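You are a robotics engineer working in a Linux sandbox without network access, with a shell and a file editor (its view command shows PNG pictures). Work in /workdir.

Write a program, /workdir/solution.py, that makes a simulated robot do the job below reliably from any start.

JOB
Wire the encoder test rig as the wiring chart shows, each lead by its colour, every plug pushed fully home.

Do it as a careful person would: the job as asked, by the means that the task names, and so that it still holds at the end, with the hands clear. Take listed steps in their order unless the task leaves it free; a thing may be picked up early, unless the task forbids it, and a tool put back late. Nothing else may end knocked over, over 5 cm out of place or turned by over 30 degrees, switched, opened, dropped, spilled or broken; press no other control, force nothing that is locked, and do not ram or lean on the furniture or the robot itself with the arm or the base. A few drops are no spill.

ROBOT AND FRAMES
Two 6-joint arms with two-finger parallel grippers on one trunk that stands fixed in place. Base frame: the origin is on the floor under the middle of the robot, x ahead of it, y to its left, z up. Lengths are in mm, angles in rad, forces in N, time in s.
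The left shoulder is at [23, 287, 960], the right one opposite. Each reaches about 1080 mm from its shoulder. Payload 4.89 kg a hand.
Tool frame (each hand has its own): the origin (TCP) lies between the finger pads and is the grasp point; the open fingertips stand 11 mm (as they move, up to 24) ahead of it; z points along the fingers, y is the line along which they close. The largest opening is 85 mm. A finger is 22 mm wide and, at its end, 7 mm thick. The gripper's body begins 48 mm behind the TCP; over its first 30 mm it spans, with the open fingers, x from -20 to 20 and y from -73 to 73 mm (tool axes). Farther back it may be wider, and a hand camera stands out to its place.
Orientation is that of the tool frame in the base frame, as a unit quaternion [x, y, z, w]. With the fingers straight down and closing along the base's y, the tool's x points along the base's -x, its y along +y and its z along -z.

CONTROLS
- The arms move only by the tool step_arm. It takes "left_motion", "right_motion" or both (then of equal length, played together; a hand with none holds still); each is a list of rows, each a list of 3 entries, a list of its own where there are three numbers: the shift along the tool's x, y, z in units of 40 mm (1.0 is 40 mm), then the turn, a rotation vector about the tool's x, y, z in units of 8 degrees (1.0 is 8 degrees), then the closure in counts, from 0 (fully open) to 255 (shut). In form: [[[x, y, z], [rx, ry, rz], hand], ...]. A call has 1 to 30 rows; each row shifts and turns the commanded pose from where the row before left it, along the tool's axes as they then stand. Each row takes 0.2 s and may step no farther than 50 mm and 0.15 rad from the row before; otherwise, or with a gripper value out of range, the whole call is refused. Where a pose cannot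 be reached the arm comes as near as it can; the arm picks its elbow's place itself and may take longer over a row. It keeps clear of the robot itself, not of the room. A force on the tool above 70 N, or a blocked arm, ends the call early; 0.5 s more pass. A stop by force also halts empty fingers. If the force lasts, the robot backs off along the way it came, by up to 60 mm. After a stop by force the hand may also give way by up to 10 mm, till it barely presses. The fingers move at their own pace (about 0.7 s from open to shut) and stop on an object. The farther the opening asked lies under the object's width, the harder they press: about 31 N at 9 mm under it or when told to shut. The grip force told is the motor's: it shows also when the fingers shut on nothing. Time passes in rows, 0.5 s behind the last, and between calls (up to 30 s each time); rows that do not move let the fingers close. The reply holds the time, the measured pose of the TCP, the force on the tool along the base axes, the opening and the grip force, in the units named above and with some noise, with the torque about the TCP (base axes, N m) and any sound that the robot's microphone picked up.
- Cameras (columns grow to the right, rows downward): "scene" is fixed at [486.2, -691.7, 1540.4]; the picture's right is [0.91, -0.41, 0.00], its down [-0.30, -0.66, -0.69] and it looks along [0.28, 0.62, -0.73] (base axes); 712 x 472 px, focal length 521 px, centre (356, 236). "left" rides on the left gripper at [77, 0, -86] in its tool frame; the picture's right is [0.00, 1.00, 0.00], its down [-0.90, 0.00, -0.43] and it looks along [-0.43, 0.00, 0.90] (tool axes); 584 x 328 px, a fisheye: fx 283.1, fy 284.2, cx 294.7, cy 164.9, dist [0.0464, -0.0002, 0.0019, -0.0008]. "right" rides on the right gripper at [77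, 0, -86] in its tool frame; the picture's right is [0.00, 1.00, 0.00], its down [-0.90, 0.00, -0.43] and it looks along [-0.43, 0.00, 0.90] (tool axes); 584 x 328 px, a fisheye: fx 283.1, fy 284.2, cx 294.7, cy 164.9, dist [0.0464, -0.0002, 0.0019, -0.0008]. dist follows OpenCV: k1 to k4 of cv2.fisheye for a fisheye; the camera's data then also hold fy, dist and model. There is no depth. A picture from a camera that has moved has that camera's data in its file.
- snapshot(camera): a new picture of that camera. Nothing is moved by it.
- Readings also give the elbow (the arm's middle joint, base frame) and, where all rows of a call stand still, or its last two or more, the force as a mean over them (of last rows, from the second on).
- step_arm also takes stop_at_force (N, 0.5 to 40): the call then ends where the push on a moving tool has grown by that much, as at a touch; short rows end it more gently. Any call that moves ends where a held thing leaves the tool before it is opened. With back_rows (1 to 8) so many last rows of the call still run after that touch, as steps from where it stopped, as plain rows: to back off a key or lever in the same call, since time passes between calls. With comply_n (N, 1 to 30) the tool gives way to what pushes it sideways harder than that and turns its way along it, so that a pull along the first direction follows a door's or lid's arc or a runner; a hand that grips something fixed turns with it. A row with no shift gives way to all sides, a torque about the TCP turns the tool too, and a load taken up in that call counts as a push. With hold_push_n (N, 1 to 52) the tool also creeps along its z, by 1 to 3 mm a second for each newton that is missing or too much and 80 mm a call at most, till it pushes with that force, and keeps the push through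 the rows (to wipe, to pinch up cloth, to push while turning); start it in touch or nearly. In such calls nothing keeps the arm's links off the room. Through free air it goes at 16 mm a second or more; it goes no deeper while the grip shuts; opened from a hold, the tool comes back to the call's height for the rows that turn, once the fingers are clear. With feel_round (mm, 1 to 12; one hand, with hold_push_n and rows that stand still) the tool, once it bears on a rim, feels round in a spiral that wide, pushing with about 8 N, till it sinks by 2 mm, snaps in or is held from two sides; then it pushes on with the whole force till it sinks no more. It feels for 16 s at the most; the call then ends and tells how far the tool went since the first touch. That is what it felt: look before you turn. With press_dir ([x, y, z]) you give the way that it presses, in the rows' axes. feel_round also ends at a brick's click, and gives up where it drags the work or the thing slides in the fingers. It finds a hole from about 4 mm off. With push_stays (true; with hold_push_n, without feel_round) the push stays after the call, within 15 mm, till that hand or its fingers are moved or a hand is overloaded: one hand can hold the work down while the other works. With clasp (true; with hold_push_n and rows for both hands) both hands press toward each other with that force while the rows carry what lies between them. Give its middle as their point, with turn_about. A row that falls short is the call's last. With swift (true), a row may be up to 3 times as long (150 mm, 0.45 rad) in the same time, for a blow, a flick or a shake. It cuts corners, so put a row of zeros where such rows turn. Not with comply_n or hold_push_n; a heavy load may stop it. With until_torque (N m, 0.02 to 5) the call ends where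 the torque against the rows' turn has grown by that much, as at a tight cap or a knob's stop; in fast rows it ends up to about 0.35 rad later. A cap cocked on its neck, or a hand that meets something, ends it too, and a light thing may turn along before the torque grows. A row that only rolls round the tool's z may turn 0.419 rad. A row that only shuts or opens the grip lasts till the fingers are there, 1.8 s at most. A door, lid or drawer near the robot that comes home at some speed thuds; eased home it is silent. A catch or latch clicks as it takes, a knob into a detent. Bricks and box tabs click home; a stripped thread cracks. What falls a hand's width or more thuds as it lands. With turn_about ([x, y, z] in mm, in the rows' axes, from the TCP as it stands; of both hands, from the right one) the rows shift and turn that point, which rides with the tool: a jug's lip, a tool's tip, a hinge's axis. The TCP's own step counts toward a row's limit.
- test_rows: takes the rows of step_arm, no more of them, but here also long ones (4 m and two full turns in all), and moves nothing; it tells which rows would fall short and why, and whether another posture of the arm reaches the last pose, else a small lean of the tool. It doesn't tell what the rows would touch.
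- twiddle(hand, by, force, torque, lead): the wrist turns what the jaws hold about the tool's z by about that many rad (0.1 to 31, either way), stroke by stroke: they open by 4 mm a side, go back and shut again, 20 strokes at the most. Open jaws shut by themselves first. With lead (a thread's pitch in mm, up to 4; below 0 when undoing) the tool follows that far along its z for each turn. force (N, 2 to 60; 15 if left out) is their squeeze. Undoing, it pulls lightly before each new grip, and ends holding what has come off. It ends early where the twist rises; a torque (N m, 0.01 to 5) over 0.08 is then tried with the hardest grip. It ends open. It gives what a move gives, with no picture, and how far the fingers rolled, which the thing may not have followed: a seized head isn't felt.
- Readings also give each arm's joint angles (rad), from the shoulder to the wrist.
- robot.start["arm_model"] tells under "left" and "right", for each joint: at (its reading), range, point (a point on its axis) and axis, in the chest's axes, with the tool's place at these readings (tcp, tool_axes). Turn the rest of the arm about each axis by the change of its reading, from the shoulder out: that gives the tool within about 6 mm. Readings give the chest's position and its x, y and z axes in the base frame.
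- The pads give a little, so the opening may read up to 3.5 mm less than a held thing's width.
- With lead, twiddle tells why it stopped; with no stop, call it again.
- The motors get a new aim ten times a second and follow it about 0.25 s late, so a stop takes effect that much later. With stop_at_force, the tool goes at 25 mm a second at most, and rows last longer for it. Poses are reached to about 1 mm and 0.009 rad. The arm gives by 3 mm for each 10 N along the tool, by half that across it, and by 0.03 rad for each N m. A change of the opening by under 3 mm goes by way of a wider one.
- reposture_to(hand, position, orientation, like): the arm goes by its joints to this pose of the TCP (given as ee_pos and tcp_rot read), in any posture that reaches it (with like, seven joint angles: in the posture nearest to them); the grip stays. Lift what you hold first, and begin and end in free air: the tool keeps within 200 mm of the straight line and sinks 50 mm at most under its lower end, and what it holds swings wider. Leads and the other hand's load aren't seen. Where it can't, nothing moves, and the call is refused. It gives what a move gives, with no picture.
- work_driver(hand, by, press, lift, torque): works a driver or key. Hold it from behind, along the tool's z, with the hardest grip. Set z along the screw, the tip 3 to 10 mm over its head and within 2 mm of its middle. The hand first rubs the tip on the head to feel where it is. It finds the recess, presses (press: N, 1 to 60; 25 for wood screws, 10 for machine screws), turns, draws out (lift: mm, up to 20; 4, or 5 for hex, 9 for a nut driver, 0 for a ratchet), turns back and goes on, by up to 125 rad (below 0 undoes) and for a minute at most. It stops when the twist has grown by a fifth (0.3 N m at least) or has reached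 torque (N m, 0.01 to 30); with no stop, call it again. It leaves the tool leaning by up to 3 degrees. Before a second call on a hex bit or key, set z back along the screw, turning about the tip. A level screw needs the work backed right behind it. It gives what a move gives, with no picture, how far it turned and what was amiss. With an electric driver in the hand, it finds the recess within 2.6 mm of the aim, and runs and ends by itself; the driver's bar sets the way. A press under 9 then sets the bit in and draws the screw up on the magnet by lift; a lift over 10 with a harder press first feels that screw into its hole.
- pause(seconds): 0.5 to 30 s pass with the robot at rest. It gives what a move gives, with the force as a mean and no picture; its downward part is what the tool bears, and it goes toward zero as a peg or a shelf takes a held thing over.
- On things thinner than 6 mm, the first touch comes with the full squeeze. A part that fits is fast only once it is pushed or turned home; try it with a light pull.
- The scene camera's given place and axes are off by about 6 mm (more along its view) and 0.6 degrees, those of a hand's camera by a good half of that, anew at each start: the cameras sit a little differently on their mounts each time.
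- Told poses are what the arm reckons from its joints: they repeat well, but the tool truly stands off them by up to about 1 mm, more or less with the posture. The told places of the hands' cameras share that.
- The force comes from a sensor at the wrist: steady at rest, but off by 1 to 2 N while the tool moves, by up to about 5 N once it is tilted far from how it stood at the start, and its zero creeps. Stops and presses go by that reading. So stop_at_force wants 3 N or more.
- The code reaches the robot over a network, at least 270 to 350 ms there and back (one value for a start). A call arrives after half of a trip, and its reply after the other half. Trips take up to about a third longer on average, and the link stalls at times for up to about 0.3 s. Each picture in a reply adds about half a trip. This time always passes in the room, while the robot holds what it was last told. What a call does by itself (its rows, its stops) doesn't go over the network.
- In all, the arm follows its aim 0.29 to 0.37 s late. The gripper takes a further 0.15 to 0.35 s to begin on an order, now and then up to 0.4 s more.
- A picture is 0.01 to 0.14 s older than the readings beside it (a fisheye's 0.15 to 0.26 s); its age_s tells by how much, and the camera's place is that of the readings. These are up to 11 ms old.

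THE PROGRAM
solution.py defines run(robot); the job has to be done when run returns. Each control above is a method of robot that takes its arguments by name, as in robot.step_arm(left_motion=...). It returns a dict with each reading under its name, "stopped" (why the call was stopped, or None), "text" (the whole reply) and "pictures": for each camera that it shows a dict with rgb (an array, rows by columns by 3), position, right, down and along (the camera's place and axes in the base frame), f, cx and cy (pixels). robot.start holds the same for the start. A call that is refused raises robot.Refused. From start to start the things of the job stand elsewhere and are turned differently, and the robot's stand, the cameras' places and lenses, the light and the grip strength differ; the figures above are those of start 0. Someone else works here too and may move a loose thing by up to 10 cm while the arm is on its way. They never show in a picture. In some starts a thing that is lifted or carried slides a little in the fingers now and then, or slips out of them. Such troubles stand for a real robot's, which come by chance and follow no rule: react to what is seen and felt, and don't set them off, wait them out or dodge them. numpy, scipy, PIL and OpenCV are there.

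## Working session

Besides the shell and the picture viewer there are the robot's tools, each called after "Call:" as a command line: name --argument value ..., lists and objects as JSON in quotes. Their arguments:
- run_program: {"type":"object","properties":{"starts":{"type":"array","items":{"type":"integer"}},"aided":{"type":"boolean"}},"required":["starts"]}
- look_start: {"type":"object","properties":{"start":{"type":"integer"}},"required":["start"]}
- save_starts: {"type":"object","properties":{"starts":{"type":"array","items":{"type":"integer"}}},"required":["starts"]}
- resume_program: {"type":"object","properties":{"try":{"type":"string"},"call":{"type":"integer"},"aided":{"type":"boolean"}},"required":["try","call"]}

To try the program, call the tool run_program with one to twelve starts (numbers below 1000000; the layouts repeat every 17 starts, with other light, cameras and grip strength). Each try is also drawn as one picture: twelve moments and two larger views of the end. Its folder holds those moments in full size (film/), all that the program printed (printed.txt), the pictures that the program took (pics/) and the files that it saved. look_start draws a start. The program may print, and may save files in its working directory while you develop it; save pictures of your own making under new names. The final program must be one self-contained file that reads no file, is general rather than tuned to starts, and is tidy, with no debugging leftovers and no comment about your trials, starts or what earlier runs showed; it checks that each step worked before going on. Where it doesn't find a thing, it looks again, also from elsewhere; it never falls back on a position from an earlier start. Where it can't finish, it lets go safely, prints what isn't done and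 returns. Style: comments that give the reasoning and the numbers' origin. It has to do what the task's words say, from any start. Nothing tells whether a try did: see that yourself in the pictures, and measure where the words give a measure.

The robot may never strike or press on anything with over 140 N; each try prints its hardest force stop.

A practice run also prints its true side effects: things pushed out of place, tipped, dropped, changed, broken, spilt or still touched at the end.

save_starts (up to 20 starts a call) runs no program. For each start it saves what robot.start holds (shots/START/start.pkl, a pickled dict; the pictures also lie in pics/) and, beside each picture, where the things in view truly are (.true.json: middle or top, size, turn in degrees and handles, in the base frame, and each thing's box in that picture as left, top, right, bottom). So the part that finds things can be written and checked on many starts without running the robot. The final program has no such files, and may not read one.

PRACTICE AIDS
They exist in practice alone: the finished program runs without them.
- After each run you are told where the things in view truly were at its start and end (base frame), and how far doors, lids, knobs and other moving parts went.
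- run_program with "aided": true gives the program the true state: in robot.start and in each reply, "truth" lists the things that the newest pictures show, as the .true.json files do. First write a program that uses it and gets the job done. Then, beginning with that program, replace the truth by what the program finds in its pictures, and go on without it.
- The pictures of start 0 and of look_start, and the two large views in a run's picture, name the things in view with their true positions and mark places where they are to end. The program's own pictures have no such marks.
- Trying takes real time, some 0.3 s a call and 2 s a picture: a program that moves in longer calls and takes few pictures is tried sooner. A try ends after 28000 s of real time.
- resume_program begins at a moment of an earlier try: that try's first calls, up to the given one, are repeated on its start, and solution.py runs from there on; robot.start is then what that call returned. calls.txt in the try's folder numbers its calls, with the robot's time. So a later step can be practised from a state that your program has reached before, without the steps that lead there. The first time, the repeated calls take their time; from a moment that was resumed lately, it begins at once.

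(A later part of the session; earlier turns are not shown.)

View /workdir/v/a.png

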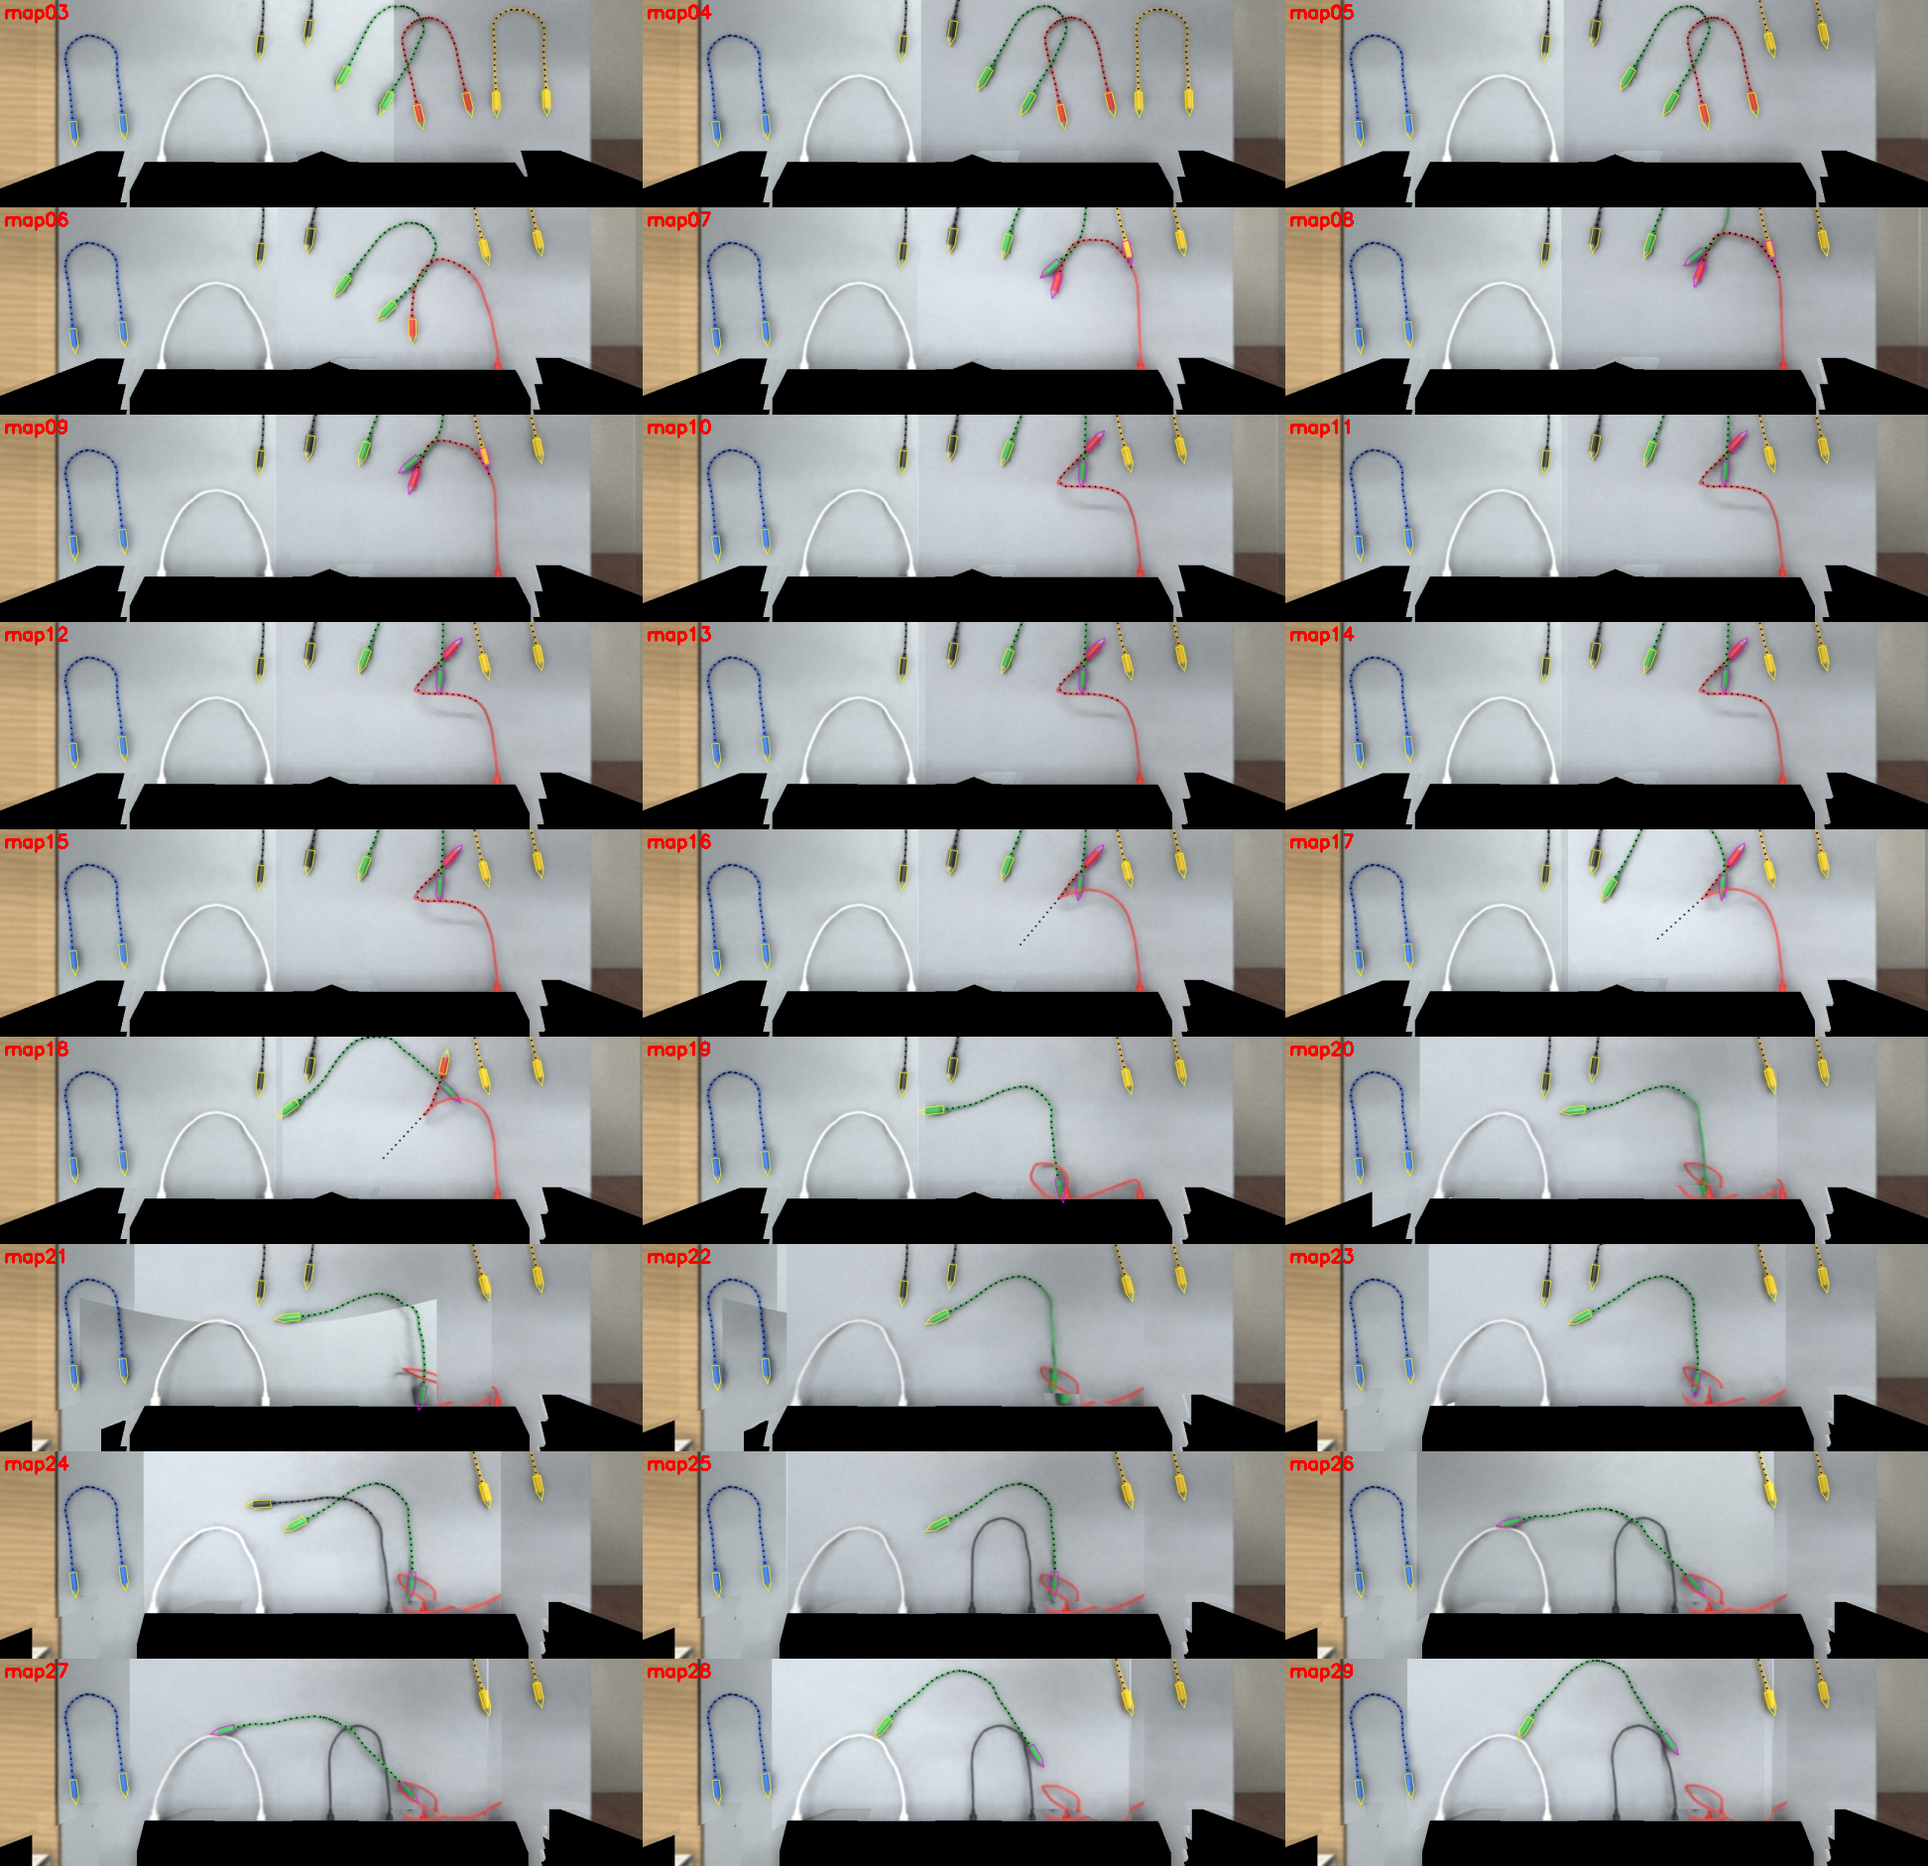

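```bash
cd /workdir && ls && wc -l src/* && cat src/a_base.py
```

```text
__pycache__
build.sh
cam0.py
ds.py
e1.py
e2.py
e3.py
e4.py
ends.py
lib0.py
lib1.py
mont.py
old
pics
rig0.py
runs
shots
solution.py
src
start0
story.sh
summ.sh
t1.py
t10.py
t11.py
t12.py
t13.py
t14.py
t15.py
t16.py
t17.py
t18.py
t2.py
t3.py
t5.py
t6.py
t7.py
t8.py
t9.py
tops.py
v
  223 src/a_base.py
  195 src/b_see.py
  565 src/c_job.py
   30 src/dbg.py
   77 src/e5.py
   15 src/e6.py
   70 src/e7.py
   95 src/naive.py
 1270 total
import itertools
from collections import Counter, namedtuple

import cv2
import numpy as np
from scipy import ndimage
from scipy.optimize import least_squares, minimize
from scipy.spatial.transform import Rotation as Rot

SOCKETS = ["IN", "OUT", "+5V", "EARTH", "0V", "V+", "V-", "A", "B", "GND", "TRIG", "CH1", "CH2", "COM"]
ROW = -np.cumsum([0, 50, 63.5, 36, 36, 57, 36, 36, 36, 36, 59, 36, 36, 36])
ROW -= ROW.mean()
SOCKET_HEIGHT = 32.0
BOX_HEIGHT = 75.0

TILT = 0.21
TIP_AHEAD = 24.3
FORWARD, UP = np.array([1.0, 0.0, 0.0]), np.array([0.0, 0.0, 1.0])


def heading(yaw):
    return np.array([np.cos(yaw), np.sin(yaw), 0.0])


def wrap(angle):
    return (angle + np.pi) % (2 * np.pi) - np.pi


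def ramp(x, low, high):
    return np.clip((x - low) / (high - low), 0, 1)


def hand_axes(yaw=0.0, tilt=TILT):
    return Rot.from_euler("yz", [-tilt, yaw]).as_matrix() @ np.diag([-1.0, 1.0, -1.0])


def tip_drop(tilt):
    return TIP_AHEAD * np.cos(tilt) + 11 * np.sin(tilt)


class View:
    def __init__(self, picture, tool, fix=np.zeros(6)):
        self.picture, self.tool = picture, tool
        self.rgb = picture["rgb"]
        u, _, vt = np.linalg.svd(np.array([picture["right"], picture["down"], picture["along"]], float).T)
        told = u @ vt
        self.place = np.array(picture["position"], float) + told @ fix[:3]
        self.axes = told @ Rot.from_rotvec(fix[3:6] / 1000).as_matrix()
        self.focal = np.array([picture["f"], picture["fy"]])
        self.centre = np.array([picture["cx"], picture["cy"]])

    def corrected(self, fix):
        return View(self.picture, self.tool, fix)

    def project(self, points):
        q = (np.asarray(points, float) - self.place) @ self.axes
        r = np.maximum(np.hypot(q[..., 0], q[..., 1]), 1e-9)
        t = np.arctan2(r, q[..., 2])
        k, t2 = self.picture["dist"], t * t
        t = t * (1 + t2 * (k[0] + t2 * (k[1] + t2 * (k[2] + t2 * k[3]))))
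        return q[..., :2] * (t / r)[..., None] * self.focal + self.centre

    def sample(self, points):
        uv = self.project(points).astype(np.float32)
        return cv2.remap(self.rgb, uv[..., 0], uv[..., 1], cv2.INTER_LINEAR)

    def shows(self, points, margin=1):
        uv = self.project(points)
        shown = np.all((uv >= margin) & (uv <= np.array(self.rgb.shape[1::-1]) - 1 - margin), axis=-1)
        place, axes, opening = self.tool
        eye, ray = (self.place - place) @ axes, (points - self.place) @ axes
        tip = TIP_AHEAD - 13 * (opening / 85) ** 3 + 3
        for x in (14, 0, -14):
            t = (x - eye[0]) / np.minimum(ray[..., 0], -1e-6)
            aside, behind = np.abs(eye[1] + t * ray[..., 1]) - opening / 2, tip - eye[2] - t * ray[..., 2]
            shown &= ~((t < 1) & (behind > 0) & (aside < 16 + behind) & ((aside > -3 - behind / 5) | (behind > 50)))
        return shown


class Hand:
    def __init__(self, robot, side):
        self.robot, self.side = robot, side
        self.sign = 1 if side == "left" else -1
        self.closure = 0
        self.fix = np.zeros(6)
        self.table = self.sockets = None
        self.read(robot.start)

    def read(self, reply):
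        self.place = np.array(reply[self.side + "_ee_pos"], float)
        self.axes = Rot.from_quat(reply[self.side + "_tcp_rot"]).as_matrix()
        self.opening = reply[self.side + "_opening"]

    def rows(self, legs, step, swing):
        place, axes, rows = self.place, self.axes, []
        for goal, goal_axes in legs:
            turn = np.zeros(3) if goal_axes is None else Rot.from_matrix(axes.T @ goal_axes).as_rotvec()
            n = max(1, int(np.ceil(max(np.linalg.norm(goal - place) / step, np.linalg.norm(turn) / swing))))
            for _ in range(n):
                rows.append([(axes.T @ (goal - place) / n / 40).tolist(), (np.degrees(turn / n) / 8).tolist(),
                             self.closure])
                axes = axes @ Rot.from_rotvec(turn / n).as_matrix()
            place = goal
        return rows

    def travel(self, legs, step=45, opening=None, rest=1, **options):
        if opening is not None:
            self.closure = 255 if opening <= 0 else int(np.clip(round((86.6 - opening) / 0.342), 0, 255))
        rows = self.rows(legs, step, 0.13) + [[[0, 0, 0], [0, 0, 0], self.closure]] * rest
        self.heard = ""
        for i in range(0, len(rows), 30):
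            reply = self.robot.step_arm(**{self.side + "_motion": rows[i:i + 30]}, **options)
            self.read(reply)
            self.heard += str(reply.get("heard", ""))
            if reply["stopped"]:
                break
        dbg_go(self, legs, reply)  #DBG
        return not reply["stopped"]

    def go(self, place, axes=None, **options):
        return self.travel([(place, axes)], **options)

    def grip(self, opening):
        self.travel([], opening=opening)

    def reaches(self, legs):
        reply = self.robot.test_rows(**{self.side + "_motion": self.rows(legs, 1000, 1.0)})
        if "fall short" in reply["text"]: dbg('  REACH', self.side, [l[0].round() for l in legs], reply["text"][:200])  #DBG
        return "fall short" not in reply["text"]

    def look(self):
        picture = self.robot.snapshot(camera=self.side)["pictures"][self.side]
        view = View(picture, (self.place, self.axes, self.opening), self.fix)
        dbg_view(self, view)  #DBG
        return view


def ring_template(grain, half):
    g = np.arange(-half, half + grain / 2, grain)
    r = np.hypot(*np.meshgrid(g, g))
    ring = np.clip((8 - r) / grain + 0.5, 0, 1) * np.clip((r - 2.5) / grain + 0.5, 0, 1)
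    return cv2.GaussianBlur(ring.astype(np.float32), (0, 0), 1.0 / grain)


def ring_match(view, points, template):
    grey = view.sample(points).astype(np.float32).mean(-1)
    grey += np.indices(grey.shape).sum(0) % 2
    return cv2.matchTemplate(grey, template, cv2.TM_CCOEFF_NORMED)


def find_row(views):
    template = ring_template(2, 12)
    ys, zs = np.arange(-640, 640, 2.0), np.arange(740, 806, 2.0)
    y, z = np.meshgrid(ys, zs)
    steps = np.round((ROW - ROW.min()) / 2).astype(int)
    found = []
    for x in np.arange(620, 1050, 6.0):
        points = np.stack([np.full_like(y, x), y, z], -1)
        match = cv2.dilate(np.max([ring_match(v, points, template) for v in views], 0), np.ones((3, 3)))
        n = match.shape[1] - steps.max()
        score = np.mean([match[:, i:i + n] for i in steps], 0)
        r, c = np.unravel_index(score.argmax(), score.shape)
        found.append((score[r, c], x, ys[c + 6] - ROW.min(), zs[r + 6]))
    score, *middle = max(found)
    return np.array(middle) if score > 0.7 else None


def find_ring(view, guess, search):
    grain, half = 0.5, 10.5
    g = np.arange(-half - search, half + search + grain / 2, grain)
    y, z = np.meshgrid(g, g)
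    match = ring_match(view, guess + np.stack([0 * y, y, z], -1), ring_template(grain, half))
    r, c = np.unravel_index(match.argmax(), match.shape)
    if match[r, c] < 0.88 or not (0 < r < len(match) - 1 and 0 < c < len(match) - 1):
        return None

    def peak(a, b, d):
        return 0.5 * (a - d) / (a - 2 * b + d)

    cell = np.array([0, c + peak(*match[r, c - 1:c + 2]), r + peak(*match[r - 1:r + 2, c])])
    return guess + cell * grain - [0, search, search]


def find_gap(view):
    place, axes, _ = view.tool
    y, z = np.meshgrid(np.arange(-250, 251) / 10, np.arange(2.0, 14))
    profile = view.sample(place + np.stack([0 * y + 5, y, z], -1) @ axes.T).mean((0, 2))
    slope = np.gradient(np.log(profile + 10))
    middle = (np.convolve(slope, slope)[380:621].argmin() - 120) / 20
    return place + axes @ [5, 0, 8], view.project(place + axes @ [5, middle, 8])[0]


def row_points(row):
    return row[:3] + np.outer(ROW, [row[3] / 1000, 1, row[4] / 1000])


def calibrate(views, gap_view, middle, touch):
    state = np.r_[np.zeros(6), middle, 0, 0]
    for search in (17, 10, 4, 4):
        sockets, seen = row_points(state[6:]), []
        for view in (v.corrected(state) for v in views):
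            rings = {j: find_ring(view, s, search) for j, s in enumerate(sockets)
                     if abs(s[1] - view.place[1]) < 260 and view.shows(s, 10)}
            rings = {j: view.project(r) for j, r in rings.items() if r is not None}
            if rings:
                seen.append((view, list(rings), np.array(list(rings.values()))))
        if len(seen) < (1 if search > 4 else 4):
            return None
        gap, column = find_gap(gap_view.corrected(state))

        def misfit(s):
            row = row_points(s[6:])
            errors = [(v.corrected(s).project(row[js]) - uv).ravel() for v, js, uv in seen]
            height = s[8] + s[10] / 1000 * (touch[1] - s[7]) - touch[2] - SOCKET_HEIGHT
            centring = gap_view.corrected(s).project(gap)[0] - column
            return np.concatenate(errors + [s[:3] / 30, s[3:6] / 50, [height * 10, centring * 10]])

        fit = least_squares(misfit, state, loss="soft_l1", f_scale=0.5)
        state = fit.x
    dbg('calib', state.round(2), len(fit.fun) // 2, np.median(np.abs(fit.fun)).round(2), fit.fun[-2:])  #DBG
    return state if np.median(np.abs(fit.fun)) < 0.6 else None
```

```bash
cd /workdir && cat src/b_see.py src/dbg.py build.sh
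```

```text
COLOURS = ["red", "yellow", "green", "blue", "black", "white"]
HUES = [0.0, 0.87, 2.35, -2.45]


def disc(radius):
    return cv2.getStructuringElement(cv2.MORPH_ELLIPSE, (int(radius) * 2 + 1,) * 2)


def hue_maps(ratio):
    r, g, b = np.moveaxis(ratio, -1, 0)
    p, q = r - (g + b) / 2, (g - b) * 0.866
    chroma, hue = np.hypot(p, q), np.arctan2(q, p)
    return [chroma * ramp(np.cos(hue - h), 0.87, 0.93) for h in HUES], ramp(chroma, 0.25, 0.12)


def colour_maps(rgb, valid, grain):
    chequer = np.uint8(255 * (np.indices(valid.shape).sum(0) % 2))[..., None]
    rim = np.ones((int(2 / grain) * 2 + 1,) * 2)
    bare = valid
    for window in (30, 20):
        ground = cv2.medianBlur(np.where(bare[..., None], rgb, chequer), int(window / grain) * 2 + 1) + np.float32(8)
        ratio = (rgb + np.float32(8)) / ground
        chromas, grey = hue_maps(ratio)
        maps = [ramp(c, 0.1, 0.35) * ramp(c / (cv2.dilate(c, disc(4 / grain)) + 1e-6), 0.25, 0.6) for c in chromas]
        light = ratio.mean(-1)
        black = grey * ramp(light, 0.72, 0.42)
        bare = valid & (cv2.dilate(np.max(maps + [black], 0), rim) < 0.6)
    white = grey * ramp((light - 1) / np.clip(263 / ground.mean(-1) - 1, 0.08, 0.25), 0.2, 0.8)
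    black = np.maximum(black, cv2.morphologyEx(black, cv2.MORPH_CLOSE, disc(3 / grain)) * (np.max(maps, 0) < 0.3))
    return np.float32(maps + [black, white])


def read_chart(view, middle):
    up, left = np.meshgrid(np.arange(300, 0, -1.0), np.arange(350, -350, -1.0), indexing="ij")
    rgb = view.sample(middle + np.stack([170 + up * np.sin(0.35), left, 40 + up * np.cos(0.35)], -1)) + np.float32(8)
    ratio = rgb / np.percentile(rgb[:, 150:550], 85, axis=(0, 1))
    blue = np.uint8(hue_maps(ratio)[0][3] > 0.175)
    blue = cv2.morphologyEx(cv2.morphologyEx(blue, cv2.MORPH_CLOSE, np.ones((15, 15))), cv2.MORPH_OPEN, np.ones((25, 25)))
    blocks = cv2.connectedComponentsWithStats(blue)[2][1:]
    blocks = [b for b in blocks if 90 < b[2] < 200 and b[1] + b[3] < len(blue) - 20]
    if not blocks:
        return None
    x, y, width, height, _ = max(blocks, key=lambda b: b[4])
    strip = rgb[y + height + 4:y + height + 13].mean(0)
    strip /= np.percentile(strip[x:x + width], 75, axis=0)
    ink = ndimage.uniform_filter1d(1 - strip.min(-1), 9)
    fits = [np.clip(np.round(x + width / 2 + shift - (ROW - ROW[7]) * width / 187.5 * scale).astype(int), 0, len(ink) - 1)
            for shift in range(-4, 5) for scale in np.arange(0.95, 1.05, 0.005)]
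    columns = max(fits, key=lambda c: np.sqrt(ink[c].clip(0)).sum())
    stubs = ndimage.uniform_filter1d(strip, 3, axis=0)[columns]
    chromas, grey = hue_maps(stubs)
    maps = [ramp(c, 0.1, 0.35) for c in chromas]
    wiring, free = {}, set(range(len(ROW)))
    for colour, score in zip(COLOURS, maps + [grey * (1 - stubs.mean(-1)), ink[columns] * 8]):
        first, second, third, *_ = sorted(free, key=lambda j: -score[j])
        dbg('  chart', colour, first, second, score[[first, second, third]])  #DBG
        if score[second] < max(0.2, 1.6 * score[third]):
            return None
        wiring[colour] = sorted([first, second])
        free -= {first, second}
    return wiring


def plug_shape(a, b, lean=(0, 0), soft=1.0):
    def box(a, b, first, last, half):
        return ramp(np.minimum(np.minimum(a - first, last - a), half - np.abs(b)), -soft, soft)

    shape = np.maximum(box(a, b, -23, -12, 3.5), box(a, b, -40, -21, 2))
    for h in (-5.5, -4, -2, 0, 2, 4, 5.5):
        shape = np.maximum(shape, box(a + lean[0] * h, b + lean[1] * h, -14, 14, np.sqrt(36 - h * h)))
    return shape


def patch(first, last, near, far):
    a, b = np.meshgrid(np.arange(first, last + 0.1), np.arange(near, far + 0.1))
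    return np.r_[a.ravel(), a.ravel()], np.r_[b.ravel(), -b.ravel()]


def placed(pose, points):
    (a, b), c, s = points, np.cos(pose[2]), np.sin(pose[2])
    return np.stack([pose[0] + a * c - b * s, pose[1] + a * s + b * c], -1)


AROUND_PLUG = patch(-32, 22, 0.5, 10)


class Sheet:
    def __init__(self, low, high, z, grain):
        self.low, self.grain = np.array(low, float), grain
        x, y = np.meshgrid(*(np.arange(a, b, grain) for a, b in zip(low, high)), indexing="ij")
        self.points = np.stack([x, y, np.full_like(x, z)], -1)
        self.maps = np.zeros((len(COLOURS),) + x.shape, np.float32)
        self.seen = np.zeros(x.shape, np.float32)
        self.eyes = self.points + 300 * UP
        self.sure = {}

    def paint(self, view, allowed):
        valid = view.shows(self.points) & allowed
        maps = colour_maps(view.sample(self.points), valid, self.grain)
        self.maps[:, valid], self.seen[valid], self.eyes[valid] = maps[:, valid], 1, view.place
        marks = self.maps > 0.65
        marks[4:] &= ~self.spread(self.maps[:4].max(0) > 0.5, 2)
        for colour, mark in zip(COLOURS, marks):
            patches, _ = ndimage.label(self.spread(mark, 2))
            self.sure[colour] = mark & (np.bincount(patches[mark], minlength=patches.max() + 1) * self.grain ** 2 > 70)[patches]
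        self.rgb = np.where(valid[..., None], view.sample(self.points), getattr(self, 'rgb', 0))  #DBG

    def forget(self, colour, around, radius):
        self.layer(colour)[np.linalg.norm(self.points[..., :2] - around[:2], axis=-1) < radius] = 0

    def spread(self, image, reach):
        return ndimage.maximum_filter(image, int(reach / self.grain) * 2 + 1)

    def layer(self, colour):
        return self.maps[COLOURS.index(colour)]

    def others(self, colour):
        return np.delete(self.maps, COLOURS.index(colour), 0).max(0)

    def at(self, image, xy):
        cells = (np.atleast_2d(xy)[..., :2] - self.low) / self.grain
        return ndimage.map_coordinates(image, np.moveaxis(cells, -1, 0), order=1, output=float)

    def fit_plug(self, colour, guess):
        layer, guess = self.layer(colour), np.array(guess, float)
        cell = tuple(np.clip(((guess[:2] - self.low) / self.grain).astype(int), 0, np.array(layer.shape) - 1))
        sight = Rot.from_euler("z", -guess[2]).apply(self.eyes[cell] - self.points[cell])
        shape = plug_shape(*AROUND_PLUG, sight[:2] / sight[2], max(0.8, np.linalg.norm(sight) / 250))

        bare = self.seen * ~np.any([mark for c, mark in self.sure.items() if c != colour], 0)

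        def misfit(pose):
            points = placed(pose, AROUND_PLUG)
            seen = self.at(bare, points) > 0.99
            if seen.mean() < 0.5:
                return 0
            model, values = (v[seen] - v[seen].mean() for v in (shape, self.at(layer, points)))
            return -model @ values / (np.linalg.norm(model) + 1e-6) / (np.linalg.norm(values) + 1) * (shape[seen].sum() / shape.sum()) ** 0.3

        fit = minimize(misfit, guess, method="Nelder-Mead", options=dict(
            initial_simplex=np.vstack([guess, guess + np.diag([2, 2, 0.15])]), xatol=0.05, fatol=1e-4))
        return -fit.fun, np.r_[fit.x[:2], wrap(fit.x[2])]

    def fit_cable(self, colour, guess):
        layer, core, flanks = self.layer(colour), patch(-11, 11, 0.5, 1.5), patch(-11, 11, 3.5, 4.5)
        poses = [np.r_[placed(guess, (0, aside)), guess[2] + turn]
                 for aside in np.arange(-9, 9.1, 0.5) for turn in np.arange(-0.3, 0.31, 0.06)]
        return max(((self.at(layer, placed(p, core)).mean() - self.at(layer, placed(p, flanks)).mean(), p)
                    for p in poses), key=lambda f: f[0])

    def blockers(self, colour, pose, grip):
        near, wide = (placed(pose, patch(-17, 10, start, grip.opening / 2 + 8.5)) for start in (0.5, grip.width / 2 + 5))
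        return {c for c in COLOURS if self.at(self.sure[c], wide if c == colour else near).sum() > 8}

    def plugs(self, colour, least):
        layer = self.layer(colour)
        thick = cv2.GaussianBlur(cv2.erode(layer, disc(2 / self.grain)), (0, 0), 3 / self.grain)
        peaks = np.argwhere((thick == self.spread(thick, 6)) & (thick > 0.15))
        shape = plug_shape(*AROUND_PLUG)
        found, best = [], []
        for cell in sorted(map(tuple, peaks), key=lambda c: -thick[c])[:10]:
            x, y, _ = self.points[cell]
            yaw = max(np.arange(0, 6.28, 0.2),
                      key=lambda t: (shape - shape.mean()) @ self.at(layer, placed((x, y, t), AROUND_PLUG)))
            found += [self.fit_plug(colour, (x, y, t)) for t in (yaw, yaw + np.pi)]
        for score, pose in sorted(found, key=lambda f: -f[0]):
            offsets = [Rot.from_euler("z", -p[2]).apply(pose - p)[:2] for _, p in best]
            if score > least and not any(abs(a) < 35 and abs(b) < 10 for a, b in offsets):
                best.append((score, pose))
        return best

    def trace(self, colour, plug):
        worth = np.max([cv2.GaussianBlur(self.layer(colour), (0, 0), 1.5), 0.3 * self.others(colour),
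                        0.3 * (1 - self.seen)], 0)
        bends = np.array([-0.45, -0.3, -0.15, -0.06, 0, 0.06, 0.15, 0.3, 0.45])
        paths, scores = np.array([[np.r_[placed(plug, (-20, 0)), plug[2]]]]), np.zeros(1)
        for _ in range(34):
            yaw = (paths[:, -1, 2, None] + bends).ravel()
            ends = np.repeat(paths[:, -1, :2], len(bends), 0) - 5 * np.stack([np.cos(yaw), np.sin(yaw)], -1)
            scores = (scores[:, None] - 1.5 * bends ** 2).ravel() + self.at(worth, ends)
            order = np.argsort(-scores)
            _, first = np.unique(np.round(np.c_[ends / 1.5, yaw / 0.15])[order], axis=0, return_index=True)
            keep = order[np.sort(first)[:150]]
            paths = np.concatenate([paths[keep // len(bends)], np.c_[ends, yaw][keep, None]], 1)
            scores = scores[keep]
        return np.c_[paths[0, :, :2], ndimage.uniform_filter1d(paths[0, :, 2], 4, mode="nearest")]


def find_edge(view, middle):
    x, y = np.meshgrid(np.arange(-200, -420, -1.0), np.arange(-150, 150, 3.0), indexing="ij")
    points = np.stack([middle[0] + x, view.place[1] + y, 0 * x + middle[2] - SOCKET_HEIGHT], -1)
    profile = np.log(np.median(view.sample(points), 1) + 8)
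    return points[(np.abs(profile[8:] - profile[:-8]).max(-1) > 0.2).argmax() + 7, 0, 0]


import pickle, time as _time
_log = open('log.txt', 'w')
_views = []
_t0 = _time.time()
_tag = ['']
np.set_printoptions(suppress=True, precision=2, linewidth=200)
def dbg(*a):
    print(*a, file=_log); _log.flush()
def dbg_go(hand, legs, reply):
    goal = legs[-1][0] if legs else hand.place
    rot = (Rot.from_matrix(hand.axes @ legs[-1][1].T).as_rotvec() * 1000).round(0) if legs and legs[-1][1] is not None else ''
    dbg('    go', hand.side[0], np.round(goal, 1), 'err', np.round(hand.place - goal, 1), rot, 'F', reply[hand.side + '_contact_force'], 'o', hand.opening, 't', reply['time'], (reply['stopped'] or '')[:110].replace('the force on the tool changed by as much as was asked; the commanded pose now lies on', 'FORCE'), hand.heard)
def dbg_view(hand, view):
    _views.append(dict(side=hand.side, fix=hand.fix.copy(), place=hand.place, axes=hand.axes, opening=hand.opening, truth=None, tag=_tag[0],
                       table=hand.table, sockets=hand.sockets, pic={k: v for k, v in view.picture.items() if k != 'rgb'}))
    pickle.dump(_views, open('views.pkl', 'wb'))
    dbg('    view', len(_views) - 1, _tag[0], 'real', round(_time.time() - _t0))
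def dbg_tag(t): _tag[0] = t
_maps = [0]
def dbg_map(job, plugs):
    sh = job.sheet; b = np.uint8(sh.rgb[..., ::-1]).copy()
    px = lambda q: np.int32(((np.array(q)[..., :2] - sh.low) / sh.grain)[..., ::-1] * 16)
    for p in plugs:
        cv2.polylines(b, [px(placed(p.pose, (np.array([-14, 14, 28, 14, -14.]), np.array([6, 6, 0, -6, -6.]))))], True, (0, 255, 255) if p.free else (255, 0, 255), 1, cv2.LINE_AA, 4)
        for q in p.cable[::2]: cv2.circle(b, tuple(px(q).tolist()), 16, (0, 0, 0), -1, cv2.LINE_AA, 4)
    cv2.imwrite('map%02d.jpg' % _maps[0], b)
    dbg('  map', _maps[0], [(p.colour, p.pose[:2].round().tolist(), round(np.degrees(p.pose[2])), 'free' if p.free else 'BLK', p.under) for p in plugs])
    _maps[0] += 1


#!/bin/sh
cd /workdir; cat src/a_base.py src/b_see.py src/dbg.py src/c_job.py > solution.py; python3 -m py_compile solution.py && python3 -m pyflakes solution.py 2>/dev/null; true
```

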